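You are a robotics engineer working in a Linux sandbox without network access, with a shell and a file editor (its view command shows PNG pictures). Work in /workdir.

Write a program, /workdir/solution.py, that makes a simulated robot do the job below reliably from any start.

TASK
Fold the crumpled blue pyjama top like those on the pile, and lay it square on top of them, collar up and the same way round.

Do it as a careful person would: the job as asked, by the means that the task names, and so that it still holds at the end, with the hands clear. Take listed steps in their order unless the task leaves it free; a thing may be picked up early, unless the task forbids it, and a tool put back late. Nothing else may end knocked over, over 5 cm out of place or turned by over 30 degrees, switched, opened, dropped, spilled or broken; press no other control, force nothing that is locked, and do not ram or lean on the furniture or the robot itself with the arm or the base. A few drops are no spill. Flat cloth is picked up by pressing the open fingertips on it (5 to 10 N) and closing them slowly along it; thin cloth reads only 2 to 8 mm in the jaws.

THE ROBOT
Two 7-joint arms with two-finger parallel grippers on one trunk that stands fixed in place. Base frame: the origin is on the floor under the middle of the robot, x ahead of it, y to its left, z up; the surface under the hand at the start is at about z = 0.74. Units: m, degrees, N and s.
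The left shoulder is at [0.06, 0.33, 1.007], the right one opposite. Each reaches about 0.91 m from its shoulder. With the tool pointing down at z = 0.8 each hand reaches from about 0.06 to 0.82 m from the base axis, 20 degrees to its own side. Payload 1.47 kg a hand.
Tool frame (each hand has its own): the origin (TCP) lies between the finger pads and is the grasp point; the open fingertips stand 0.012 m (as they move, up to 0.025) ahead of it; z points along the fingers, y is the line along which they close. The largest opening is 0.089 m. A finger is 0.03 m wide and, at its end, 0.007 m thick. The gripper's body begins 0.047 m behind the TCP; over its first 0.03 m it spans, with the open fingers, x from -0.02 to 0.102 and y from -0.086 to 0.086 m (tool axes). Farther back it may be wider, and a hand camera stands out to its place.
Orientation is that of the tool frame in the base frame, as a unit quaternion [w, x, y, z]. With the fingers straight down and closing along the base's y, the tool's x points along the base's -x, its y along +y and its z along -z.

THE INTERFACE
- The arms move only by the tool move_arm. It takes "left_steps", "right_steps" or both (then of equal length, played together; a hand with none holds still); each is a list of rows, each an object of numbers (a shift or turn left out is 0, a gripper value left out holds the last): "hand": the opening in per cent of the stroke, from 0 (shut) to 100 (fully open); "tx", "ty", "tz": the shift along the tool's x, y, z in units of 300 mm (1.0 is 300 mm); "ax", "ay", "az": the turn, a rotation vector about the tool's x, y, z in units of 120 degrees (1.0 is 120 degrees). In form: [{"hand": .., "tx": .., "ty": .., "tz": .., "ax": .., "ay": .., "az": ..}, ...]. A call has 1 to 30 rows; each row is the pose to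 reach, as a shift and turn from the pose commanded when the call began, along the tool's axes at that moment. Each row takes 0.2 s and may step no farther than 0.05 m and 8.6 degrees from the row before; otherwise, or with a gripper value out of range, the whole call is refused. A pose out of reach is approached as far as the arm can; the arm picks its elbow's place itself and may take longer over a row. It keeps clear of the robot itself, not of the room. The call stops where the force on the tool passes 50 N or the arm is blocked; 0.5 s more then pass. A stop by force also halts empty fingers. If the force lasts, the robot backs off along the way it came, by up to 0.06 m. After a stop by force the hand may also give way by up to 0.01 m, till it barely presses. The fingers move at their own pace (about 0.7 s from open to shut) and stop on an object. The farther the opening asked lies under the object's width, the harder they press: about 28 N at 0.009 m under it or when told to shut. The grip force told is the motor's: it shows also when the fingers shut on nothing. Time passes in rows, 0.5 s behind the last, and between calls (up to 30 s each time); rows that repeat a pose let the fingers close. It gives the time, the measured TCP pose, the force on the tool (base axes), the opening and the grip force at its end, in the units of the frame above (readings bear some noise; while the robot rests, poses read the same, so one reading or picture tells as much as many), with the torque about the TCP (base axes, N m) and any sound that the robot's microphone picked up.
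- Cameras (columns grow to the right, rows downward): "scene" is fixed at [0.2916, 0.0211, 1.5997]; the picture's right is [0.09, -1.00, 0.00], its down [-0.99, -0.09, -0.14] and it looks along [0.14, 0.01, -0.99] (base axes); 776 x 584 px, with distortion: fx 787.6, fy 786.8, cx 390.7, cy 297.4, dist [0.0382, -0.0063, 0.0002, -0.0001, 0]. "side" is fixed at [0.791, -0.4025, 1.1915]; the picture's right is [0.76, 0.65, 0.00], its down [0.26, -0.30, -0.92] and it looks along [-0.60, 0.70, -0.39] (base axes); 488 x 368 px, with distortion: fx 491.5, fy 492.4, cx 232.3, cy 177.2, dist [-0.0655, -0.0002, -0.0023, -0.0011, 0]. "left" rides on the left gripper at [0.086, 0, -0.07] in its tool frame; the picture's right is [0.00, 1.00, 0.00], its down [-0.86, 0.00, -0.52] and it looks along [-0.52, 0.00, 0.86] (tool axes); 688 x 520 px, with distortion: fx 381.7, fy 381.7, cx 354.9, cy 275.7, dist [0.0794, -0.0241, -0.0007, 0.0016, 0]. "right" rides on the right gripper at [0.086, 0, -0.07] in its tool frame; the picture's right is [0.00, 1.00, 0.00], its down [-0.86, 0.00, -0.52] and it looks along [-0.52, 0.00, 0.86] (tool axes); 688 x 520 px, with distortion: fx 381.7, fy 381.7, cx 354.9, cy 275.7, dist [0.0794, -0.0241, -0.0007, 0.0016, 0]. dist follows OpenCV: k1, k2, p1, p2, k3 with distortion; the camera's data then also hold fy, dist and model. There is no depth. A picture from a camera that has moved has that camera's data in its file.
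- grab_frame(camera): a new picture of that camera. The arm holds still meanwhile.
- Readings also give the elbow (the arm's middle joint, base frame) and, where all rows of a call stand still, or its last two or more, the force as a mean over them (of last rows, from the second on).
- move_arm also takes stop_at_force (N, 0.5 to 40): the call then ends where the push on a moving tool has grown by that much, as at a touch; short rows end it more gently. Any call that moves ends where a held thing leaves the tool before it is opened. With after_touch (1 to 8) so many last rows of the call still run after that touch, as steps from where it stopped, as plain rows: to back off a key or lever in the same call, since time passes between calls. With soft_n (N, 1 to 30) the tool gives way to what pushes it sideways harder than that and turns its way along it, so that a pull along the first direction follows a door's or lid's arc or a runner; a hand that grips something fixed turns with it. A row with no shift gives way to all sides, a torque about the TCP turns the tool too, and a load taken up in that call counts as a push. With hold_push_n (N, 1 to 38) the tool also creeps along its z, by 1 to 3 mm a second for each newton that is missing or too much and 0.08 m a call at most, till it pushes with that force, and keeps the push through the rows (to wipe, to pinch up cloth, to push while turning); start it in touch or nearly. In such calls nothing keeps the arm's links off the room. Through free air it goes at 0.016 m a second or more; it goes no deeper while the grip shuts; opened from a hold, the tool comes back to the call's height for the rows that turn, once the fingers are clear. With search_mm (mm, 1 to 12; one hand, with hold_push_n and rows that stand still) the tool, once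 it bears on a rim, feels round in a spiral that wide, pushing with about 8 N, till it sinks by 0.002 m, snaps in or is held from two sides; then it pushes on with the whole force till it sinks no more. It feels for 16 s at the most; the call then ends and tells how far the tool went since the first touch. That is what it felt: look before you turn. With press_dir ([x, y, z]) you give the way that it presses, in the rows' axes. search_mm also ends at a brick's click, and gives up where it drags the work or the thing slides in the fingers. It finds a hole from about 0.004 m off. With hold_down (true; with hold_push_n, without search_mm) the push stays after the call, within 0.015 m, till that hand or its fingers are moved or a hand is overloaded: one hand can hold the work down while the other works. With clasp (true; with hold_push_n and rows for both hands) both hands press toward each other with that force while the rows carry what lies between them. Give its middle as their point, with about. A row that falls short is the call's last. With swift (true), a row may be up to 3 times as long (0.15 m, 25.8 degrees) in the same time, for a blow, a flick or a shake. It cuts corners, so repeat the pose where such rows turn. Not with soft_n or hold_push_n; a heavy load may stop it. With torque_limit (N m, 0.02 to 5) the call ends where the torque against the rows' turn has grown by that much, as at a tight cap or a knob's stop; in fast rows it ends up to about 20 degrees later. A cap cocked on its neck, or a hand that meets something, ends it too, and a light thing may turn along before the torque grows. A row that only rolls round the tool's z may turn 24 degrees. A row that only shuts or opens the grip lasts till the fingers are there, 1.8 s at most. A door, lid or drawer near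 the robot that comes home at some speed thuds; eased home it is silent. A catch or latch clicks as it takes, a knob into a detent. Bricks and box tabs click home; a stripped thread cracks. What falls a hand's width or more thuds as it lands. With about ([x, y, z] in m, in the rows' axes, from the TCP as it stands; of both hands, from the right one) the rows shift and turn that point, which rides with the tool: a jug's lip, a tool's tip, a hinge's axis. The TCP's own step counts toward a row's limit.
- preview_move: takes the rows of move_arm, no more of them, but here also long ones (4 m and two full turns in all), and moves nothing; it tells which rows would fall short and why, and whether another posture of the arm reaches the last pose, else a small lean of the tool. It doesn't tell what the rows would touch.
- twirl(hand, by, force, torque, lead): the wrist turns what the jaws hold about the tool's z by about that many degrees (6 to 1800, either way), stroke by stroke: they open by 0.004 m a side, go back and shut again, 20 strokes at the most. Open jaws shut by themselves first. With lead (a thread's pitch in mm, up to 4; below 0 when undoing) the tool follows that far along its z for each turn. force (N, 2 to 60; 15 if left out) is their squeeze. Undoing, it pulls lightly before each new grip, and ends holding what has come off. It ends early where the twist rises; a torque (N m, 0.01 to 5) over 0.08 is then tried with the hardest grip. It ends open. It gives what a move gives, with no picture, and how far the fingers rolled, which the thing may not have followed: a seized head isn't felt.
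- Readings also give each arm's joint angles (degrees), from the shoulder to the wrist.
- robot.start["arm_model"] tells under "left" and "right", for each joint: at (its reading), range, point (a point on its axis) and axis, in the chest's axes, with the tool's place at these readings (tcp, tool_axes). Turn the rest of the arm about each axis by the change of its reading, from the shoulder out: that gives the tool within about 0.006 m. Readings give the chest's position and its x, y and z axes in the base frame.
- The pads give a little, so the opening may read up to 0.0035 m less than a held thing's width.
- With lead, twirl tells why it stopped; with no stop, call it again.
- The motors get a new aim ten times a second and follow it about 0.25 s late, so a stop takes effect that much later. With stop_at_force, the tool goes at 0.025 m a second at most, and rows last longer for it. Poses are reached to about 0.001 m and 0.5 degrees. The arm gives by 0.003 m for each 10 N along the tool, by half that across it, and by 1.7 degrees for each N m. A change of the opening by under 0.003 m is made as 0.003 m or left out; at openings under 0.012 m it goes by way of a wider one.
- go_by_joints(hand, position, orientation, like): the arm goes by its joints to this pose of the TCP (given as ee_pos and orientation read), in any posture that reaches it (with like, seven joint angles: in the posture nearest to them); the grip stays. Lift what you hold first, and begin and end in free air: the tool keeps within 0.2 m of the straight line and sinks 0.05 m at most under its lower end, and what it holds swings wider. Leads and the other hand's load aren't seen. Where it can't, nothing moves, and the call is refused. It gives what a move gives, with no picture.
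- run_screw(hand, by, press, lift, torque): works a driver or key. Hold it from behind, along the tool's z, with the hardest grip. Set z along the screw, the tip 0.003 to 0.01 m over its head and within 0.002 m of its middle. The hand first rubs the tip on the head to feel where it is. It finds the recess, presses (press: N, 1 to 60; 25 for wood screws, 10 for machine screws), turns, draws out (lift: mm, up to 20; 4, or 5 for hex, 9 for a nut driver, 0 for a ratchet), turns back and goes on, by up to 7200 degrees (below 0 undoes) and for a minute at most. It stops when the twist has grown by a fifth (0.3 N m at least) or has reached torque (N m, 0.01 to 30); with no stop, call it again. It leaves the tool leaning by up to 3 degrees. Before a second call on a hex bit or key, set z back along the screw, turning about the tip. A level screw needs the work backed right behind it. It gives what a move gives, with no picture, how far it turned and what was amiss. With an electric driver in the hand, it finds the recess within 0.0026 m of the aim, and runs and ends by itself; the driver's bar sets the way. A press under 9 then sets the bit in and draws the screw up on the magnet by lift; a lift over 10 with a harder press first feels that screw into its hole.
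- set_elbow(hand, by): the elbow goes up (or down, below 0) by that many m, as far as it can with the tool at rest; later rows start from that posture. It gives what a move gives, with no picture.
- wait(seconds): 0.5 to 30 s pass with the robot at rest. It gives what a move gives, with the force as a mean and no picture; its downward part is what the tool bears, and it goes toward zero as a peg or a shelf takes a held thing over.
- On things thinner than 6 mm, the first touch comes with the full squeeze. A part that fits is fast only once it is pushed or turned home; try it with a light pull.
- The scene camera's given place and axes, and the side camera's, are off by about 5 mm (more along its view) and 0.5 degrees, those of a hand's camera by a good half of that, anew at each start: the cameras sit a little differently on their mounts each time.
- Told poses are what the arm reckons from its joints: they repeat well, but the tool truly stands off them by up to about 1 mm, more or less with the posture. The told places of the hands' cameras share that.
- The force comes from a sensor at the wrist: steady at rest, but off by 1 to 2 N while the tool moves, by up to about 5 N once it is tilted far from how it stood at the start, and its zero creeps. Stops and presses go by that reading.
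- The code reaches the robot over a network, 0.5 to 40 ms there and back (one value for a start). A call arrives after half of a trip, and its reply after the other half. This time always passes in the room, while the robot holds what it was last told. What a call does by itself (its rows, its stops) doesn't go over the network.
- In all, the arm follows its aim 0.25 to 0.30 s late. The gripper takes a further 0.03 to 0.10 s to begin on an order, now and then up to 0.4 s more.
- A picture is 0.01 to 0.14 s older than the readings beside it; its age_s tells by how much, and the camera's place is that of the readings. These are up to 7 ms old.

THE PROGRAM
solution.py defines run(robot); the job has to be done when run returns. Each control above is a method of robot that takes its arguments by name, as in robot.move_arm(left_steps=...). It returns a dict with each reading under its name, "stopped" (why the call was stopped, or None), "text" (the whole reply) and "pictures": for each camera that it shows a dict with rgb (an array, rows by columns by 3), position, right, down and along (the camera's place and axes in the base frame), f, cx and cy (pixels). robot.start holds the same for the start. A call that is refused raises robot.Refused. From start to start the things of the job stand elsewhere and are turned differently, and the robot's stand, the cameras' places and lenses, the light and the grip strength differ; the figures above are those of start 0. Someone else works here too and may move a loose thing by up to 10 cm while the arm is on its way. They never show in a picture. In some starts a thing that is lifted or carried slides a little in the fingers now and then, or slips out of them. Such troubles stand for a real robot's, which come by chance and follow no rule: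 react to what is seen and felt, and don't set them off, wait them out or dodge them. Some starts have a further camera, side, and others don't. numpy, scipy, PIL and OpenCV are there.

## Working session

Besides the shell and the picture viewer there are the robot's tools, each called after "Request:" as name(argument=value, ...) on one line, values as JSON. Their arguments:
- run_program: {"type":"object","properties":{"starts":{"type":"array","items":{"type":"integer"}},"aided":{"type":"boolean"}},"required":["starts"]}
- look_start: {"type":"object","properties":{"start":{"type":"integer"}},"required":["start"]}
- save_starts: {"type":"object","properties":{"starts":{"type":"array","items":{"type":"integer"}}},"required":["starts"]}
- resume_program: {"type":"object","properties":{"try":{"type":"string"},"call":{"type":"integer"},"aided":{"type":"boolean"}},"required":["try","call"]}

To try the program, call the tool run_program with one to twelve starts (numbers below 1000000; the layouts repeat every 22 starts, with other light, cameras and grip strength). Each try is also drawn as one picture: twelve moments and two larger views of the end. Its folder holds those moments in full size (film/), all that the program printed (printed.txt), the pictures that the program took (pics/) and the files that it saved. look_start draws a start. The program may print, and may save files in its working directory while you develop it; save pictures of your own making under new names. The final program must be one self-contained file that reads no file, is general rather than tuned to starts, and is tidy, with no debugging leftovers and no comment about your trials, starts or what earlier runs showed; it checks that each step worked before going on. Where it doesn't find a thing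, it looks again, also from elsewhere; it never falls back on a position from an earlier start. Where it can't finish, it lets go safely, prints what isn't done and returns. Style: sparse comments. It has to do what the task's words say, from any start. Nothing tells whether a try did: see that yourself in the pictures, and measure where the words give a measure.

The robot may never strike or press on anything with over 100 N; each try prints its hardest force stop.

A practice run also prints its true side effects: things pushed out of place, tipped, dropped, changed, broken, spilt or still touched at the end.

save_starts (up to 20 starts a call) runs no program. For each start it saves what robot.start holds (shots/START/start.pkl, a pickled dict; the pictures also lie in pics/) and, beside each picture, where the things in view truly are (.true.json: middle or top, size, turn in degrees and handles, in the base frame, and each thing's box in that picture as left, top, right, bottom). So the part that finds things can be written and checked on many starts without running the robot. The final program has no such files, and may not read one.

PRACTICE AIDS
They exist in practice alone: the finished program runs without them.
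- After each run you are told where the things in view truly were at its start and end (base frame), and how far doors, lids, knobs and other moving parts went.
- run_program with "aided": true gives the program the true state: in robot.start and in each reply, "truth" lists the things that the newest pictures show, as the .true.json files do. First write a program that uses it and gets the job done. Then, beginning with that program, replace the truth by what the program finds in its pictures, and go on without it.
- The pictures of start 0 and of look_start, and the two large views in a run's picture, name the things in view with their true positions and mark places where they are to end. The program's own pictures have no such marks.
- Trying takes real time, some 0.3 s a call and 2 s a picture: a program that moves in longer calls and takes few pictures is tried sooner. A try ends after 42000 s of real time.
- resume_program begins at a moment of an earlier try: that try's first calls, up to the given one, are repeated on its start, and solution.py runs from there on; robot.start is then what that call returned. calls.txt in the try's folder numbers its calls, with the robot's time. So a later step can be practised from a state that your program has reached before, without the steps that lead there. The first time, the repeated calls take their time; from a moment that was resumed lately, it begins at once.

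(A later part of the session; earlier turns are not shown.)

```bash
cd /workdir; cat src/a_head.py src/b_arms.py
```

```text
"""Spread a crumpled top, fold it like those on the pile and lay it on them.

A hand pose is [x, y, z, yaw, lean_x, lean_y]: the place of the shut fingertips,
the heading of the camera's side, and the way the fingers lean (degrees).
"""
import collections
import contextlib
import copy
import dataclasses
import itertools
import math

import cv2
import numpy as np
from scipy import ndimage, stats
from scipy.spatial.transform import Rotation

HANDS = ('left', 'right')
SIDE = {'left': 1, 'right': -1}
TIP = 0.025
STROKE = 0.089
TABLE_HEIGHT = 0.74


class Trouble(Exception):
    """A step failed; the job goes on from a new look."""


class GiveUp(Exception):
    """The job can't be finished."""


def unit(v):
    v = np.asarray(v, float)
    return v / np.maximum(np.linalg.norm(v, axis=-1, keepdims=True), 1e-9)


def length(v):
    return np.linalg.norm(v, axis=-1)


def across(v):
    return np.stack([-v[..., 1], v[..., 0]], -1)


def heading(v):
    return np.degrees(np.arctan2(v[..., 1], v[..., 0]))


def way(degrees):
    return np.stack([np.cos(np.radians(degrees)), np.sin(np.radians(degrees))], -1)


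def dot(a, b):
    return (a * b).sum(-1)


def turned(points, degrees):
    u = way(degrees)
    return points[..., :1] * u + points[..., 1:] * across(u)


def excess(value, scale):
    return (np.maximum(value, 0) / scale) ** 2


def wrap(degrees, period=360):
    return (degrees + period / 2) % period - period / 2


# ---------------------------------------------------------------- arms

UPPER_ARM, FOREARM, WRIST_OFFSET, HAND_LENGTH = 0.298, 0.351, 0.076, 0.272
HAND_BALLS = np.array([[0, 0, -0.025, 0.028], [0, 0.035, -0.09, 0.04], [0, -0.035, -0.09, 0.04],
                       [-0.01, 0, -0.135, 0.06], [0.095, 0, -0.11, 0.028], [0, 0, -0.2, 0.05],
                       [0, 0, -0.27, 0.058]])
ARM_RADII = np.r_[HAND_BALLS[:, 3], 0.072, 0.055, 0.055, 0.06, 0.072, 0.06, 0.08]
YAW_RANGE = 155
ELBOW_ROOM = 0.04


def tool_axes(poses):
    poses = np.atleast_2d(poses)
    lean = Rotation.from_rotvec(np.c_[poses[:, 5], -poses[:, 4], np.zeros(len(poses))], degrees=True)
    return (lean * Rotation.from_euler('z', poses[:, 3:4], degrees=True)).as_matrix() * [1, -1, -1]


def pose_of(tip, axes, about):
    """The pose with these tool axes whose yaw is nearest to `about`."""
    lean = unit(axes[:2, 2]) * math.degrees(math.acos(min(1.0, -axes[2, 2])))
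    yaw = heading((tool_axes(np.r_[tip, 0, lean])[0].T @ axes)[:2, 0] * [1, -1])
    return np.r_[tip, about + wrap(yaw - about), lean]


def lean_axis(poses):
    angle = np.radians(length(poses[:, 4:]))[:, None]
    return np.c_[unit(poses[:, 4:]) * np.sin(angle), -np.cos(angle)]


def shifted(pose, xy=(0.0, 0.0), z=0.0):
    return pose + np.r_[xy, z, 0, 0, 0]


def tip_retreat(gap):
    return 0.013 * (gap / STROKE) ** 2


def overhang(pose, gap):
    """How far the lowest corner of the fingers lies under the pose's point."""
    x, y, z = abs(tool_axes(pose)[0, 2])
    return max(0.008 * x, 0.0155 * x - 0.004 * z) + (gap / 2 + 0.007) * y - tip_retreat(gap) * z


class Arms:
    """Reach, clearance and motion of the two arms."""

    def __init__(self, robot):
        self.robot = robot
        self.state = dict(robot.start)
        self.shoulder = {'left': np.array([0.06, 0.33, 1.007]), 'right': np.array([0.06, -0.33, 1.007])}
        self.elbow_room = dict.fromkeys(HANDS, ELBOW_ROOM)

    def bearing(self, hand, points):
        return heading(np.asarray(points)[..., :2] - self.shoulder[hand][:2])

    def pose(self, hand):
        w, x, y, z = self.state[hand + '_orientation']
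        axes = Rotation.from_quat([x, y, z, w]).as_matrix()
        tip = np.array(self.state[hand + '_ee_pos']) + TIP * axes[:, 2]
        return pose_of(tip, axes, self.bearing(hand, tip) + SIDE[hand] * self.state[hand + '_joint angles'][6])

    def gap(self, hand):
        return self.state[hand + '_finger_gap']

    def force(self, hand):
        return np.array(self.state[hand + '_ft_force'])

    def limb(self, hand, poses):
        """The places of wrist and elbow, with the elbow up."""
        axis, shoulder = lean_axis(poses), self.shoulder[hand]
        flange = poses[:, :3] - HAND_LENGTH * axis
        out = unit((flange - shoulder) * [1, 1, 0])
        wrist = flange - WRIST_OFFSET * unit(out - dot(out, axis)[:, None] * axis)
        span = np.clip(length(wrist - shoulder), 0.1, UPPER_ARM + FOREARM - 1e-3)[:, None]
        chord = unit(wrist - shoulder)
        along = (UPPER_ARM ** 2 - FOREARM ** 2 + span ** 2) / (2 * span)
        up = unit([0, 0, 1] - chord[:, 2:] * chord)
        return wrist, shoulder + along * chord + np.sqrt(np.maximum(UPPER_ARM ** 2 - along ** 2, 0)) * up

    def extension(self, hand, poses):
        """The wrist's distance from the shoulder, a margin (degrees) from being cramped, and how far the elbow is back."""
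        wrist, elbow = self.limb(hand, poses)
        chord = wrist - self.shoulder[hand]
        slopes = [heading(np.c_[-v[:, 2], dot(v[:, :2], unit(chord[:, :2]))]) for v in (wrist - elbow, lean_axis(poses))]
        out, back = (dot(v[:, :2], way(self.bearing(hand, poses))) for v in (chord, self.shoulder[hand] - elbow))
        return length(chord), np.minimum(slopes[0] - slopes[1] - 18, (out - 0.15) * 200), back

    def reaches(self, hand, poses):
        poses = np.atleast_2d(poses)
        span, margin, _ = self.extension(hand, poses)
        return (span < 0.638) & (margin > 0) & (abs(poses[:, 3] - self.bearing(hand, poses)) < YAW_RANGE)

    def strain(self, hand, points, z=None):
        """A rough cost of having the hand at the points; without a height, of pinching there."""
        radius = length(points - self.shoulder[hand][:2])
        most = 0.845 if z is None else np.interp(z, [0.74, 1.0, 1.2, 1.3], [0.86, 0.88, 0.84, 0.78])
        return (excess(radius - most + 0.16, 0.1) + excess(0.33 - radius, 0.05)
                + (z is None) * excess(radius - 0.785, 0.02) + 50 * ((radius > most) | (points[..., 0] < 0.21)))

    def pair_strain(self, left, right, z=None):
        """A rough cost of having both hands at the points, each beside the other's arm."""
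        cost = self.strain('left', left, z) + self.strain('right', right, z)
        for hand, own, other in (('left', left, right), ('right', right, left)):
            arm, apart = unit(own - self.shoulder[hand][:2]), other - own
            beside = np.where(dot(apart, arm) > 0, length(apart), -SIDE[hand] * dot(apart, across(arm)))
            cost = cost + excess(np.minimum(0.25, length(apart)) - beside, 0.05)
        return cost

    def leaned(self, hand, poses):
        """The poses, leaning outward or inward as far as the arm's reach needs."""
        poses = np.array(np.atleast_2d(poses), float)
        outward = way(self.bearing(hand, poses))
        for _ in range(70):
            span, margin, back = self.extension(hand, poses)
            lean = dot(poses[:, 4:], outward)
            far = (span > 0.63) & (lean < np.where(poses[:, 2] > 0.9, 70, 52))
            near = ((margin < 6) | (back > self.elbow_room[hand])) & (span < 0.6) & (lean > -25)
            if not (far | near).any():
                break
            poses[:, 4:] += 1.5 * outward * (far * 1.0 - near)[:, None]
        return poses

    def balls(self, hand, poses):
        poses = np.atleast_2d(poses)
        wrist, elbow = self.limb(hand, poses)
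        forearm = wrist[:, None] + np.linspace(0, 1, 5)[:, None] * (elbow - wrist)[:, None]
        upper = elbow[:, None] + np.array([[0.5], [1]]) * (self.shoulder[hand] - elbow)[:, None]
        tool = poses[:, None, :3] + np.einsum('nij,kj->nki', tool_axes(poses), HAND_BALLS[:, :3])
        return np.concatenate([tool, forearm, upper], 1)

    def clearance(self, poses):
        """The least room between the arms; a hand without poses stays where it is."""
        a, b = (self.balls(h, poses[h] if h in poses else self.pose(h)) for h in HANDS)
        return (length(a[:, :, None] - b[:, None]) - ARM_RADII[:, None] - ARM_RADII).min()

    def splayed(self, keys):
        """The key poses; those of two hands lean away from each other as far as room between the arms needs."""
        keys = {h: np.array(np.atleast_2d(poses)) for h, poses in keys.items()}
        for _ in range(16 * (len(keys) - 1)):
            keys = {h: self.leaned(h, poses) for h, poses in keys.items()}
            apart = self.balls('left', keys['left'])[:, :, None] - self.balls('right', keys['right'])[:, None]
            lacking = np.maximum(0.028 + ARM_RADII[:, None] + ARM_RADII - length(apart), 0)
            if not lacking.any():
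                break
            for hand, poses in keys.items():
                poses[:, 4:] -= 1.5 * SIDE[hand] * unit((unit(apart) * lacking[..., None]).sum((1, 2))[:, :2])
        return keys

    def trace(self, keys, begin=None, step=0.045):
        """Poses, row by row, along the straight legs between the key poses."""
        keys = {h: np.vstack([begin[h] if begin else self.pose(h), k]) for h, k in keys.items()}
        count = min(len(k) for k in keys.values())
        ticks = np.linspace(0, count - 1, 16 * (count - 1) + 1)
        fine = {h: self.leaned(h, np.c_[[np.interp(ticks, range(count), c) for c in k.T]].T)
                for h, k in keys.items()}
        effort = np.zeros(len(ticks) - 1)
        for h, poses in fine.items():
            extra = poses - np.c_[[np.interp(ticks, range(count), c) for c in keys[h].T]].T
            poses -= extra[0] * np.maximum(0, 1 - ticks)[:, None]
            change = np.diff(poses, axis=0)
            turn = np.hypot(change[:, 3], length(change[:, 4:]))
            effort = np.maximum(effort, np.maximum(length(change[:, :3]) / step, turn / 7.5))
        spent = np.r_[0, np.cumsum(effort + 1e-6)]
        marks = np.concatenate([np.linspace(a, b, max(1, math.ceil(b - a - 0.05)) + 1)[1:]
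                                for a, b in zip(spent[:-1:16], spent[16::16])])
        return {h: np.c_[[np.interp(marks, spent, c) for c in poses.T]].T for h, poses in fine.items()}

    def feasible(self, rows, idle=None):
        return (all(self.reaches(h, poses).all() for h, poses in rows.items())
                and self.clearance({**(idle or {}), **rows}) > 0.012)

    def play(self, rows, gaps=None, **options):
        """Send poses row by row, with one opening or one for each row."""
        count = len(next(iter(rows.values())))
        for first in range(0, count, 30):
            steps = {}
            for hand, poses in rows.items():
                now = self.pose(hand)
                axes = tool_axes(now)[0]
                part = np.array(poses[first:first + 30])
                aims = tool_axes(part)
                shifts = (part[:, :3] - TIP * aims[:, :, 2] - now[:3] + TIP * axes[:, 2]) @ axes
                turns = Rotation.from_matrix(axes.T @ aims).as_rotvec(degrees=True)
                values, last = np.c_[shifts / 0.3, turns / 120], np.zeros(6)
                for row in values:
                    change = row - last
                    last += change / max(1, length(change[:3]) * 0.3 / 0.049, length(change[3:]) * 120 / 8.4)
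                    row[:] = last
                steps[hand + '_steps'] = [dict(zip(('tx', 'ty', 'tz', 'ax', 'ay', 'az'), row))
                                          for row in values.tolist()]
                if gaps is not None:
                    for row, gap in zip(steps[hand + '_steps'], np.broadcast_to(gaps, count)[first:]):
                        row['hand'] = min(100.0, 100 * float(gap) / STROKE)
            self.state = self.robot.move_arm(**steps, **options)
            if self.state['stopped'] and 'stop_at_force' not in options:
                raise Trouble(self.state['stopped'])

    def move(self, keys, gaps=None, step=0.045, **options):
        self.play(self.trace(keys, step=step), gaps, **options)

    def travel(self, goals, gaps=None):
        """Move through free air: together, else in turn, if need be by way of the parking places."""
        least = min(0.006, self.clearance({}) - 0.003)
        parked = {h: [self.parked(h)] for h in HANDS}
        middle = np.mean([keys[0][:2] for keys in goals.values()], 0)
        above = {h: [shifted(keys[0], z=0.12), *keys] for h, keys in goals.items()}
        apart = {h: [shifted(keys[0], 0.07 * unit(keys[0][:2] - middle), 0.05), *keys] for h, keys in goals.items()}
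        for ahead, goal in itertools.product(([], [parked], *([{h: parked[h]}] for h in HANDS)), (goals, above, apart)):
            for order in ([goal], *([{h: goal[h]} for h in hands] for hands in itertools.permutations(goal))):
                at, moves = {h: self.pose(h) for h in HANDS}, []
                for keys in ahead + order:
                    moves.append(self.trace(keys, at))
                    if self.clearance({**at, **moves[-1]}) <= least:
                        break
                    at.update({h: rows[-1] for h, rows in moves[-1].items()})
                else:
                    for rows in moves:
                        self.play(rows, gaps)
                    return
        raise Trouble('the arms are in each other\'s way')

    def parked(self, hand):
        return np.array([0.46, SIDE[hand] * 0.35, 1.16, 0, 0, 0])

    def unwind(self, hand, pose):
        """Go to the pose with the elbow up and the wrist far from its limits."""
        pose = self.leaned(hand, pose)[0]
        axes = tool_axes(pose)[0]
        x, y, z, w = Rotation.from_matrix(axes).as_quat().tolist()
        bearing = float(self.bearing(hand, pose))
        like = [-SIDE[hand] * bearing, -10, 0, 95, 0, 65, SIDE[hand] * float(pose[3] - bearing)]
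        try:
            self.state = self.robot.go_by_joints(hand=hand, position=(pose[:3] - TIP * axes[:, 2]).tolist(),
                                                 orientation=[w, x, y, z], like=like)
        except self.robot.Refused:
            self.travel({hand: [pose]})

    def wound_up(self, hand):
        """Whether the elbow has strayed far from the upright plane, or the upper arm is rolled over."""
        elbow = self.limb(hand, self.pose(hand)[None])[1][0]
        return abs(self.state[hand + '_joint angles'][2]) > 60 or length(elbow - self.state[hand + '_elbow']) > 0.15

    def straighten(self, hand):
        """Give the shoulder's joints room to either side; the hand ends where it is."""
        pose = self.pose(hand)
        if self.wound_up(hand):
            self.unwind(hand, self.parked(hand))
            self.travel({hand: [pose]})
        if abs(self.state[hand + '_joint angles'][2]) > 22:
            self.unwind(hand, pose)

    def grip_choices(self, hand, spot, z, goal, turn=0.0):
        """Poses for a pinch at the spot with their costs, cheapest first; the hand goes on to the goal, turning."""
        bearing = self.bearing(hand, spot.point)
        yaws = heading(spot.closing) + 90 + np.arange(-450, 450, 15.0)
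        yaw, pitch, roll = (g.ravel() for g in np.meshgrid(
            yaws[abs(yaws - bearing) < YAW_RANGE - 4], np.arange(-25, 41, 5.0), np.unique([0, spot.roll / 2, spot.roll])))
        jaws = across(way(yaw))
        lean = way(yaw) * pitch[:, None] + jaws * (roll * (jaws @ spot.inward))[:, None]
        poses = np.c_[np.tile([*spot.point, z], (len(yaw), 1)), yaw, lean]
        twist = abs(yaw + turn - self.bearing(hand, goal))
        cost = (spot.care * (wrap(yaw - heading(spot.closing) - 90, 180) / 30) ** 2 + ((spot.roll - roll) / 20) ** 2
                + ((pitch - way(yaw) @ spot.lean) / 28) ** 2 + excess(abs(pitch) - 25, 6)
                + 0.3 * ((yaw - bearing) / 90) ** 2 + 0.3 * (twist / 90) ** 2 + excess(twist - YAW_RANGE + 8, 12))
        good = self.reaches(hand, poses) & self.reaches(hand, shifted(poses, z=0.05))
        order = np.argsort(cost[good])
        return poses[good][order], cost[good][order]

    def grips(self, choices, limit=6):
        """The cheapest unlike sets of pinch poses, with their costs, that keep the hands apart."""
        if not all(len(cost) for _, cost in choices.values()):
            return []
        if len(choices) == 1:
            (hand, (poses, cost)), = choices.items()
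            ranked = ((c, {hand: p}) for p, c in zip(poses, cost))
        else:
            ranked = self.grip_pairs(*choices['left'], *choices['right'])
        found = []
        for cost, poses in ranked:
            if all(max(abs(poses[h][3:] - other[h][3:]).max() for h in poses) > 19 for _, other in found):
                found.append((cost, poses))
                if len(found) == limit:
                    break
        return found

    def grip_pairs(self, left, left_cost, right, right_cost):
        a, b = self.balls('left', left[:160]), self.balls('right', right[:160])
        total = left_cost[:160, None] + right_cost[:160]
        order = np.argsort(total, axis=None)
        for batch in np.array_split(order, max(1, len(order) // 500)):
            i, j = np.unravel_index(batch, total.shape)
            room = (length(a[i][:, :, None] - b[j][:, None]) - ARM_RADII[:, None] - ARM_RADII).min((1, 2))
            for k in np.flatnonzero(room > 0.02):
                yield total[i[k], j[k]], {'left': left[i[k]], 'right': right[j[k]]}
```

```bash
cd /workdir; cat src/c_sight.py src/d_shirt.py
```

```text
# ---------------------------------------------------------------- pictures

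CELL = 0.002
MAP_X, MAP_Y = np.arange(0.1, 1.15, CELL), np.arange(-1.1, 1.1, CELL)
HAND_CAMERA = np.array([0.086, 0.0, -0.07 - TIP])


def to_cells(points):
    """Base x, y -> column, row of the table map."""
    return (np.asarray(points)[..., ::-1] - [MAP_Y[0], MAP_X[0]]) / CELL


def from_cells(cells):
    return (np.asarray(cells, float) * CELL + [MAP_Y[0], MAP_X[0]])[..., ::-1]


def sample(layer, points, order=1):
    cells = to_cells(points)
    return ndimage.map_coordinates(layer, [cells[..., 1], cells[..., 0]], order=order, mode='nearest')


def project(picture, points):
    offset = (points - picture['position']).astype(np.float32)
    depth = np.maximum(offset @ picture['along'].astype(np.float32), 1e-3)
    x, y = (offset @ picture[k].astype(np.float32) / depth for k in ('right', 'down'))
    k1, k2, p1, p2, k3 = map(float, picture.get('dist', np.zeros(5)))
    r2 = np.minimum(x * x + y * y, 2.0)
    gain = 1 + r2 * (k1 + r2 * (k2 + r2 * k3))
    u = picture['cx'] + picture['f'] * (x * gain + 2 * p1 * x * y + p2 * (r2 + 2 * x * x))
    v = picture['cy'] + picture.get('fy', picture['f']) * (y * gain + p1 * (r2 + 2 * y * y) + 2 * p2 * x * y)
    return u.astype(np.float32), v.astype(np.float32)


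def unproject(picture, pixels, z):
    lens = np.array([[picture['f'], 0, picture['cx']], [0, picture.get('fy', picture['f']), picture['cy']], [0, 0, 1]])
    flat = cv2.undistortPoints(np.asarray(pixels, float).reshape(-1, 1, 2), lens,
                               np.asarray(picture.get('dist', np.zeros(5)), float))[:, 0]
    rays = picture['along'] + flat[:, :1] * picture['right'] + flat[:, 1:] * picture['down']
    return (picture['position'] + rays * (z - picture['position'][2]) / rays[:, 2:])[:, :2]


def past_fingers(picture):
    """The pixels of a hand camera's picture that the open fingers leave free."""
    rows, columns = picture['rgb'].shape[:2]
    free = np.zeros((rows, columns), np.uint8)
    free[5:-3, 3:-3] = 1
    for side in (1, -1):
        edge = np.array([[0.32, 0.135], [0.255, 0.33], [0.34, 0.8], [1.2, 0.8], [0.52, 0.135]]) * [side, 1]
        cv2.fillPoly(free, [np.int32(edge * picture['f'] + [picture['cx'], picture['cy']])], 0)
    return free


def blueness(rgb):
    r, g, b = cv2.split(cv2.GaussianBlur(rgb.astype(np.float32), (0, 0), 0.8))
    return np.clip(0.5 + (b - 0.8 * r - 0.2 * g - 3) / (b + r + 14) * 4 - 0.1, 0, 1)


def greenness(rgb):
    r, g, b = cv2.split(cv2.GaussianBlur(rgb.astype(np.float32), (0, 0), 0.8))
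    return np.clip(0.5 + (g - np.maximum(r, b) - 2) / (g + 14) * 6, 0, 1)


def print_warmth(rgb):
    """How warm the colour is where blue cloth lies round it."""
    cloth = cv2.morphologyEx(np.uint8(blueness(rgb) > 0.5), cv2.MORPH_CLOSE, np.ones((15, 15), np.uint8))
    cloth = cv2.erode(np.uint8(ndimage.binary_fill_holes(cloth)), np.ones((5, 5), np.uint8))
    r, g, b = cv2.split(cv2.GaussianBlur(rgb.astype(np.float32), (0, 0), 0.8))
    return np.where(cloth, (np.minimum(r, 1.2 * g) - b) / (b + r + 14), np.float32(-0.3))


def plain(rgb):
    """One where the picture shows a warm, even surface."""
    soft = np.log(cv2.GaussianBlur(rgb.astype(np.float32), (0, 0), 1.5) + 12)
    slope = np.hypot(cv2.Sobel(soft, -1, 1, 0), cv2.Sobel(soft, -1, 0, 1)).max(2) / 8
    return ((slope < 0.011) & (soft[..., 0] > soft[..., 2])).astype(np.float32)


class Map:
    """Hand camera pictures laid on a level plane."""

    def __init__(self, pictures, z):
        self.pictures = pictures
        plane = np.stack([*np.meshgrid(MAP_X, MAP_Y, indexing='ij'), np.full((len(MAP_X), len(MAP_Y)), z)], -1)
        self.lookups, self.weights = [], []
        for picture in pictures:
            lookup = project(picture, plane)
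            steep = (picture['position'][2] - z) / length(plane - picture['position'])
            self.lookups.append(lookup)
            self.weights.append(cv2.remap(past_fingers(picture), *lookup, cv2.INTER_NEAREST) * steep ** 12)
        self.seen = sum(self.weights) > 0

    def layers(self, measure):
        return [cv2.remap(measure(p['rgb']), *lookup, cv2.INTER_LINEAR)
                for p, lookup in zip(self.pictures, self.lookups)]

    def layer(self, measure):
        return sum(w * part for w, part in zip(self.weights, self.layers(measure))) / (sum(self.weights) + 1e-12)


def grown(mask, by):
    """The mask widened by so many metres, or shrunk if below zero."""
    size = 2 * round(abs(by) / CELL) + 1
    disc = cv2.getStructuringElement(cv2.MORPH_ELLIPSE, (size, size))
    return (cv2.dilate if by > 0 else cv2.erode)(mask.astype(np.uint8), disc) > 0


def largest(mask):
    labels, count = ndimage.label(mask)
    return labels == 1 + np.argmax(np.bincount(labels.ravel())[1:]) if count else mask


def solid(mask):
    return ndimage.binary_fill_holes(largest(grown(grown(grown(mask, -0.002), 0.006), -0.004)))


def resample(loop, spacing):
    loop = np.vstack([loop, loop[:1]])
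    run = np.r_[0, np.cumsum(length(np.diff(loop, axis=0)))]
    marks = np.arange(0, run[-1], spacing)
    return np.c_[np.interp(marks, run, loop[:, 0]), np.interp(marks, run, loop[:, 1])]


def signed_distance(mask):
    mask = mask.astype(np.uint8)
    outside, inside = (cv2.distanceTransform(m, cv2.DIST_L2, 5) for m in (1 - mask, mask))
    return np.where(mask, 0.5 - inside, outside - 0.5) * CELL


class Blob:
    """A silhouette on the map; cloth that hangs over the table's brink is not part of it."""

    def __init__(self, mask, brink):
        self.mask, self.brink = mask, brink
        self.motif = None
        self.area = mask.sum() * CELL ** 2
        self.centre = from_cells(np.argwhere(mask).mean(0)[::-1])
        self.distance = signed_distance(mask)
        contour = max(cv2.findContours(mask.astype(np.uint8), cv2.RETR_EXTERNAL, cv2.CHAIN_APPROX_NONE)[0], key=len)
        smooth = ndimage.gaussian_filter1d(from_cells(contour[:, 0]), 1.0, axis=0, mode='wrap')
        self.outline = resample(smooth, 0.003)

    def with_motif(self, warm):
        """The silhouette with the light print of the top's front in it, if that shows."""
        inside = self.distance < -0.005
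        light = warm > np.median(warm[inside]) + 0.13
        if (light & inside).sum() * CELL ** 2 < 6e-5:
            return self
        notch = grown(grown(self.mask, 0.04), -0.04) & grown(light & inside, 0.045)
        whole = Blob(self.mask | notch, self.brink)
        whole.motif = from_cells(np.median(np.argwhere(light & (whole.distance < -0.005)), 0)[::-1])
        return whole

    def tips(self, arm=9):
        """Convex corners of the outline as (point, inward direction, angle), sharpest first."""
        before, after = (unit(np.roll(self.outline, k, 0) - self.outline) for k in (arm, -arm))
        inward = unit(before + after)
        angle = np.degrees(np.arccos(np.clip((before * after).sum(1), -1, 1)))
        angle[sample(self.distance, self.outline + 0.008 * inward) > 0] = 180
        sharpest = (angle == ndimage.minimum_filter1d(angle, 13, mode='wrap')) & (angle < 145)
        return sorted(((self.outline[i], inward[i], angle[i]) for i in np.flatnonzero(sharpest)), key=lambda t: t[2])

    def ends(self):
        """The two points of the outline that lie farthest apart."""
        apart = length(self.outline[:, None] - self.outline)
        return self.outline[list(np.unravel_index(np.argmax(apart), apart.shape))]

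    def inward(self, point, reach=0.05):
        cloth = from_cells(np.argwhere(self.mask)[:, ::-1])
        return unit(cloth[length(cloth - point) < reach].mean(0) - point)

    def corner(self, guess, inward, within):
        """The outermost point of the outline near a guess."""
        away = length(self.outline - guess)
        near = away < max(within, away.min() + 0.015)
        return self.outline[near][np.argmin((self.outline[near] - guess) @ inward + 0.25 * away[near])]

    def edge(self, origin, outward, span):
        """The straight line along the outline's side beyond a stretch through the origin: middle and normal."""
        along = across(outward)
        marks = np.linspace(-span / 2, span / 2, 25)
        rays = origin + marks[:, None, None] * along + np.arange(0, 0.35, 0.001)[:, None] * outward
        inside = sample(self.distance, rays) < 0
        reach = (inside * np.arange(inside.shape[1])).max(1) * 0.001
        slope, middle = stats.theilslopes(reach, marks, method='joint')[:2]
        return origin + middle * outward, unit(outward - slope * along)


class Box:
    """The rectangle of a folded top; its axis points to the collar."""

    def __init__(self, blob, axis):
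        self.blob, self.centre = blob, blob.centre
        for _ in range(2):
            (left, left_way), (right, right_way) = (blob.edge(self.centre, s * across(axis), 0.12) for s in (1, -1))
            axis = unit(across(right_way - left_way))
            self.centre = (left + right) / 2
        self.axis, self.width = axis, (left - right) @ across(axis)
        along = (blob.outline - self.centre) @ axis
        foot = (blob.edge(self.centre, -axis, 0.12)[0] - self.centre) @ axis
        self.length = along.max() - foot
        self.centre = self.centre + axis * (along.max() + foot) / 2
        self.fill = blob.area / (self.width * self.length)
        self.spill = (abs(self.own(blob.outline)) - [self.length / 2, self.width / 2]).max()

    def own(self, points):
        return turned(points - self.centre, -heading(self.axis))

    def place(self, along, aside=0.0):
        return self.centre + along * self.axis + aside * across(self.axis)

    def moved(self, centre, axis):
        box = copy.copy(self)
        box.centre, box.axis = centre, axis
        return box

    def corners(self):
        return np.array([self.place(a * self.length, b * self.width) for a in (0.5, -0.5) for b in (0.5, -0.5)])


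def collar_way(blob):
    """The way to a folded top's collar: the end of its long axis that has the emptier corners."""
    corners = cv2.boxPoints(cv2.minAreaRect(blob.outline.astype(np.float32)))
    axis = unit(max(np.diff(corners[:3], axis=0), key=length))
    empty = sample(blob.distance, corners) * np.sign((corners - blob.centre) @ axis)
    return axis * np.sign(empty.sum())


# ---------------------------------------------------------------- the top's pattern

HALF_PATTERN = np.array([[0, -0.208], [0.155, -0.208], [0.157, 0.046], [0.196, 0.038], [0.241, 0.113],
                         [0.19, 0.148], [0.14, 0.175], [0.05, 0.215], [0, 0.205]])
PATTERN = np.vstack([HALF_PATTERN, HALF_PATTERN[-2:0:-1] * [-1, 1]])
PATTERN_RIM = resample(PATTERN, 0.025)
FINE_RIM = resample(PATTERN, 0.008)
HEM_LINE, COLLAR_LINE = HALF_PATTERN[:, 1].min(), HALF_PATTERN[:, 1].max()
MOTIF = np.array([0.0, 0.076])
CORNERS = {(name, side): (HALF_PATTERN[corner] * [side, 1], unit(np.multiply(inward, [side, 1])))
           for side in (1, -1) for name, corner, inward in (('hem', 1, (-1, 1)), ('cuff', 4, (-1, -0.15)))}
UNFOLDED = 1.0


def pattern_layer():
    mask = np.zeros((501, 501), np.uint8)
    cv2.fillPoly(mask, [np.int32(np.round((PATTERN / CELL + 250) * 16))], 1, shift=4)
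    return signed_distance(mask)


PATTERN_DISTANCE = pattern_layer()


def pattern_distance(points):
    cells = points / CELL + 250
    return ndimage.map_coordinates(PATTERN_DISTANCE, [cells[..., 1], cells[..., 0]], order=1, mode='nearest')


def mirrored(points, normal, offset):
    return points - 2 * (dot(points, normal) - offset)[..., None] * normal


def folded(points, normal, offset):
    return points - 2 * np.maximum(dot(points, normal) - offset, 0)[..., None] * normal


def loss(errors):
    return np.log1p((errors / 0.008) ** 2).mean(-1)


def best_guess(misfits, guesses):
    """Robust least squares from several guesses at once."""
    steps = np.array([0.002, 0.002, 0.6, 0.6, 0.002])
    for _ in range(20):
        errors = misfits(guesses)
        slopes = np.stack([misfits(guesses + s) - errors for s in np.diag(steps)], -1)
        weighted = (slopes / (1 + (errors[..., None] / 0.008) ** 2)).transpose(0, 2, 1)
        change = np.linalg.solve(weighted @ slopes + 1e-6 * np.eye(5), weighted @ errors[..., None])
        guesses = guesses - change[..., 0] * steps
    errors = misfits(guesses)
    best = np.argmin(loss(errors))
    return guesses[best], errors[best]


def rim_misfits(guesses, blob, rim):
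    """For rows of x, y, turn, heading and offset of a crease: how far the rim lies outside the silhouette."""
    rim = guesses[:, None, :2] + turned(folded(rim, way(guesses[:, 3:4]), guesses[:, 4:5]), guesses[:, 2:3])
    hanging = np.maximum(blob.brink + 0.006 - rim[..., 0], 0)
    rim[..., 0] += hanging
    outside = sample(blob.distance, rim)
    free = np.where(guesses[:, 4:5] > UNFOLDED / 2, 0.09, 0.03)
    return np.where(hanging > 0, np.maximum(outside, 0), outside) + 0.25 * np.maximum(hanging - free, 0)


def misfits(guesses, blob, outline):
    """How far the pattern lies outside the silhouette, and the outline off the pattern's."""
    normal, offset = way(guesses[:, 3:4]), guesses[:, 4:5]
    points = turned(outline - guesses[:, None, :2], -guesses[:, 2:3])
    layers = np.minimum(pattern_distance(points), pattern_distance(mirrored(points, normal, offset)))
    apart = np.maximum(layers, dot(points, normal) - offset)
    return np.c_[np.maximum(rim_misfits(guesses, blob, PATTERN_RIM), 0),
                 np.where(outline[:, 0] < blob.brink + 0.008, np.maximum(apart, 0), apart)]


class Fit:
    """The pattern, flat or folded once, laid over a silhouette."""

    def __init__(self, blob, guess, errors):
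        self.blob, self.guess = blob, guess
        self.centre, self.turn, self.normal, self.offset = guess[:2], guess[2], way(guess[3]), guess[4]
        self.error, self.worst = loss(errors), abs(errors).max()

    @classmethod
    def search(cls, blob, guesses):
        outline, guesses = resample(blob.outline, 0.018), np.array(guesses, float)
        guesses = guesses[np.argsort(loss(misfits(guesses, blob, outline[::2])))[:40]]
        return cls(blob, *best_guess(lambda g: misfits(g, blob, outline), guesses))

    @classmethod
    def flat(cls, blob):
        return cls.search(blob, [[*blob.centre, turn, 0, UNFOLDED] for turn in range(0, 360, 15)])

    @classmethod
    def creased(cls, blob):
        grid = np.stack(np.meshgrid(*[np.arange(-0.25, 0.25, 0.015)] * 2), -1).reshape(-1, 2)
        cloth = grid[pattern_distance(grid) < 0]
        guesses = []
        for crease, offset in itertools.product(range(-90, 270, 15), np.arange(0, 0.2, 0.03)):
            normal = way(crease)
            points = folded(cloth, normal, offset)
            twice = pattern_distance(mirrored(cloth, normal, offset)) < 0
            middle = np.average(points, 0, 1 / (1 + twice))
            guesses += [[*(blob.centre - turned(middle, turn)), turn, crease, offset] for turn in range(0, 360, 15)]
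        return cls.search(blob, guesses)

    def followed(self, blob, crease, normal):
        """The flat fit, moved along with the part of the outline that a fold has left as it was."""
        outline = resample(self.blob.outline, 0.008)
        rim = self.own(outline[((outline - crease) @ normal < -0.025) & (outline[:, 0] > blob.brink + 0.008)])
        return Fit(blob, *best_guess(lambda g: rim_misfits(g, blob, rim), self.guess[None]))

    def place(self, points):
        return self.centre + turned(folded(np.asarray(points, float), self.normal, self.offset), self.turn)

    def own(self, points):
        return turned(points - self.centre, -self.turn)

    def missing(self, points):
        return rim_misfits(self.guess[None], self.blob, np.atleast_2d(points))[0]

    def crease_distance(self, point):
        """How far the point lies in the part that is turned over."""
        return point @ self.normal - self.offset

    def doubled(self, point):
        return pattern_distance(mirrored(point, self.normal, self.offset)[None])[0] < 0.015

    def front_chance(self):
        """The chance that the part which isn't turned over lies front up."""
        shows = 1.0 if self.blob.motif is not None else 0.3 if self.doubled(MOTIF) else 0.0
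        return 0.5 - (shows - 0.5) * np.clip(self.crease_distance(MOTIF) / 0.025, -1, 1)

    def agrees(self):
        return self.blob.motif is None or length(self.blob.motif - self.place(MOTIF)) < 0.06
```

```bash
cd /workdir; cat src/e_eyes.py
```

```text
# ---------------------------------------------------------------- looking and feeling

SIZE_MARGIN = np.array([0.012, 0.008])


class Bench:
    """What is known of the table and the pile."""

    def __init__(self, robot, arms):
        self.robot, self.arms = robot, arms
        self.height = TABLE_HEIGHT
        self.pile_height = TABLE_HEIGHT + 0.04
        self.edge = 0.0
        self.sides = (-1.0, 1.0)
        self.pile = self.pile_mask = self.pile_shift = self.middle = self.workplace = self.surface = None
        self.roomy = self.clear = self.off_pile = None

    def viewpoint(self, hand, target, aside, height=0.6):
        """The pose from which the hand's camera sees the target above the fingers."""
        shoulder = self.arms.shoulder[hand]
        y = np.clip(target[1] + aside, shoulder[1] - 0.4, shoulder[1] + 0.4)
        x = np.clip(target[0] - height / 5, 0.43, 0.56 + (0.6 - height) / 2)
        pose = np.array([x, y, self.height + height, 0, 19 + math.degrees(math.atan2(target[0] - x, height)), 0])
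        pose[:3] -= tool_axes(pose)[0] @ HAND_CAMERA
        return pose

    def shoot(self, poses):
        for hand, pose in poses.items():
            if self.arms.wound_up(hand) or abs(self.arms.state[hand + '_joint angles'][6]) > 165:
                self.arms.unwind(hand, self.arms.parked(hand))
        self.arms.travel({hand: [pose] for hand, pose in poses.items()}, STROKE)
        return [self.robot.grab_frame(camera=hand)['pictures'][hand] for hand in poses]

    def overview(self, target, spread=0.135):
        poses = {h: self.viewpoint(h, target, SIDE[h] * spread) for h in HANDS}
        return self.shoot(poses)

    def silhouette(self, pictures, measure, z):
        """The largest patch of a colour, and a place at its rim that no picture shows."""
        view = Map(pictures, z)
        mask = solid((view.layer(measure) > 0.5) & (MAP_X > self.edge)[:, None])
        if mask.sum() * CELL ** 2 < 0.008:
            return view, None, None
        hidden = np.argwhere(grown(mask, 0.006) & ~view.seen)
        return view, Blob(mask, self.edge), from_cells(hidden[len(hidden) // 2][::-1]) if len(hidden) else None

    def find(self, pictures, measure, z, name):
        """Look from further places till the patch is seen whole."""
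        pictures = list(pictures)
        sweep = [(x, y) for y in (0.0, -0.45, 0.45) for x in (0.4, 0.75)]
        for tries in range(len(sweep) + 3):
            view, blob, hidden = self.silhouette(pictures, measure, z)
            if blob and (hidden is None or tries >= 3 + 6 - len(sweep)):
                return view, blob
            if not blob and not sweep:
                break
            pictures += self.overview(hidden if blob else sweep.pop(0))
        raise GiveUp(f'the {name} was not found')

    def survey(self):
        y = np.mean([self.arms.pose(h)[1] for h in HANDS])
        for hand in HANDS:
            self.arms.unwind(hand, self.viewpoint(hand, (0.72, y), SIDE[hand] * 0.2))
        pictures = self.overview((0.72, y), 0.2) + self.overview((0.32, y), 0.2)
        view, heap = self.find(pictures, blueness, self.height + 0.01, 'blue top')
        view, green = self.find(view.pictures, greenness, self.pile_height, 'pile')
        view = Map(view.pictures, self.height)
        known = grown(heap.mask, 0.035) | grown(green.mask, 0.045)
        even = grown(grown(view.layer(plain) > 0.5, 0.002), -0.002)
        patches = ndimage.label(grown(even & ~known, -0.01))[0]
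        touching = np.bincount(patches[grown(known, 0.02)])
        touching[0] = 0
        table = grown(np.isin(patches, np.flatnonzero(touching > 0.2 * touching.max())), 0.01)
        columns = table[:, table.any(0) & ~grown(known, 0.01).any(0)]
        self.edge = np.median(MAP_X[columns.argmax(0)]) - 0.005
        self.surface = grown(grown(table | known | (MAP_X < self.edge + 0.02)[:, None], 0.014), -0.014)
        self.roomy = signed_distance(self.surface)
        self.sides = MAP_Y[table.any(0)][[0, -1]]
        for hand, side in zip(HANDS, self.sides[::-1]):
            self.arms.elbow_room[hand] = max(ELBOW_ROOM, SIDE[hand] * (side - self.arms.shoulder[hand][1]))
        self.note_pile(green.mask)
        self.middle = heap.centre
        self.feel_table(heap)
        self.feel_pile(green.centre)

    def note_pile(self, mask):
        self.pile_mask, self.off_pile = mask, signed_distance(mask)
        self.clear = signed_distance(self.surface & ~grown(mask, 0.02))
        line = np.c_[np.full(len(MAP_Y), max(self.edge + 0.2, 0.5)), MAP_Y]
        cramped = excess(sample(self.clear, line) + 0.22, 0.05) + self.off_table_sides(line)
        self.workplace = line[np.argmin(cramped + (MAP_Y / 0.3) ** 2)]

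    def off_table_sides(self, points):
        """A cost of having a raised hand near the table's ends, beyond which nothing is known."""
        return excess(np.maximum(self.sides[0] - points[..., 1], points[..., 1] - self.sides[1]) + 0.3, 0.06)

    def crease_strain(self, corners):
        """A cost of having the folded top's crease between these corners, where a finger has to get under it."""
        return (excess(sample(self.clear, corners) + 0.045, 0.012) + excess(self.edge + 0.04 - corners[..., 0], 0.01)).max(0)

    def pile_strain(self, points):
        """A cost of pinching right beside the pile."""
        return excess(0.045 - sample(self.off_pile, points), 0.012).max(0)

    def lane_strain(self, corners):
        """A cost of having the folded top where the pile has yet to be slid."""
        passing = [sample(self.off_pile, corners - s * across(self.pile.axis)) for s in np.linspace(0, self.pile_shift, 5)]
        return excess(0.06 - np.min(passing, (0, 1)), 0.012) * bool(self.pile_shift)

    def floor(self, point, doubt=0.0):
        """The height of the surface under a point; within `doubt` of the pile it is the pile's."""
        return self.pile_height if sample(self.off_pile, point[None])[0] < doubt else self.height

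    def nearest_hand(self, point):
        return min(HANDS, key=lambda h: length(point - self.arms.shoulder[h][:2]))

    def alone(self, hand):
        """Get the other hand out of the way."""
        other, = set(HANDS) - {hand}
        self.arms.travel({other: [self.arms.parked(other)]})

    def touch(self, point, top):
        """The height of the surface at a point, felt from above."""
        hand = self.nearest_hand(point)
        self.alone(hand)
        pose = self.arms.leaned(hand, np.r_[point, top, self.arms.bearing(hand, point), 0, 0])[0]
        self.arms.travel({hand: [shifted(pose, z=0.08), pose]}, 0.0)
        self.arms.play({hand: [shifted(pose, z=-d) for d in np.arange(0.003, 0.09, 0.003)]}, stop_at_force=2)
        felt, touched = self.arms.pose(hand), self.arms.state['stopped']
        self.arms.move({hand: [shifted(felt, z=0.12)]}, STROKE)
        if not touched:
            raise GiveUp('the surface was not felt')
        return felt[2] - overhang(felt, 0.0)

    def feel_table(self, heap):
        ring = heap.centre + way(np.arange(0, 360, 15)) * (length(heap.outline - heap.centre).max() + 0.05)
        ring = ring[(sample(self.clear, ring) < -0.04) & (ring[:, 0] > self.edge + 0.05)]
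        if len(ring):
            spot = min(ring, key=lambda p: self.arms.strain(self.nearest_hand(p), p))
            felt = self.touch(spot, self.height + 0.03)
            if abs(felt - self.height) < 0.015:
                self.height = felt

    def feel_pile(self, near):
        for _ in range(3):
            self.measure_pile(near)
            near = self.pile.centre
            felt = self.touch(near, self.height + 0.085)
            if felt > self.height + 0.015:
                self.pile_height = felt
                return
        raise GiveUp('the pile was not felt')

    def close_views(self, point, z):
        hand = self.nearest_hand(point)
        self.alone(hand)
        return [self.shoot({hand: self.viewpoint(hand, point, aside, 0.42 + z - self.height)})[0]
                for aside in (0.11, -0.11)]

    def measure_pile(self, near):
        view, green = self.find(self.close_views(near, self.pile_height), greenness, self.pile_height, 'pile')
        self.pile = Box(green, collar_way(green))
        self.note_pile(green.mask)

    def stack_middle(self, near):
        """The middle of the pile, bare or with the top on it."""
        def cloth(rgb):
            return np.maximum(blueness(rgb), greenness(rgb))
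        return self.find(self.close_views(near, self.pile_height), cloth, self.pile_height + 0.01, 'pile')[1].centre

    def fold_size(self):
        """The length and width to fold to; the pile's rounded edges make it look a little smaller."""
        return np.array([self.pile.length, self.pile.width]) + SIZE_MARGIN

    def blue(self, pictures, z):
        view, blob = self.find(pictures, blueness, z, 'blue top')
        return view, blob.with_motif(np.where(view.seen, view.layer(print_warmth), -1))

    def look(self, thickness=0.006):
        """The blue top's silhouette."""
        target = (np.clip(self.middle[0], self.edge + 0.22, self.edge + 0.3), self.middle[1])
        view, blob = self.blue(self.overview(target), self.height + thickness)
        self.middle = blob.centre
        green = solid(Map(view.pictures, self.pile_height).layer(greenness) > 0.5)
        if green.sum() > 0.8 * self.pile_mask.sum():
            self.note_pile(green)
        return blob

    def look_closely(self, axis):
        """The folded top's rectangle, on the table or on the pile."""
        z = self.floor(self.middle, 0.03) + 0.012
        view, blob = self.blue(self.close_views(self.middle, z), z)
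        if self.floor(blob.centre, 0.03) != self.floor(self.middle, 0.03):
            view, blob = self.blue(view.pictures, self.floor(blob.centre, 0.03) + 0.012)
        self.middle = blob.centre
        green = Map(view.pictures, self.pile_height).layer(greenness) > 0.5
        stray = largest(grown(green & (self.off_pile > 0.012) & (self.off_pile < 0.12), -0.002))
        if stray.sum() * CELL ** 2 > 5e-4 and self.floor(blob.centre, 0.03) > self.height:
            self.note_pile(self.pile_mask | grown(stray, 0.016))
            raise Trouble('the pile has been moved')
        return Box(blob, axis)
```

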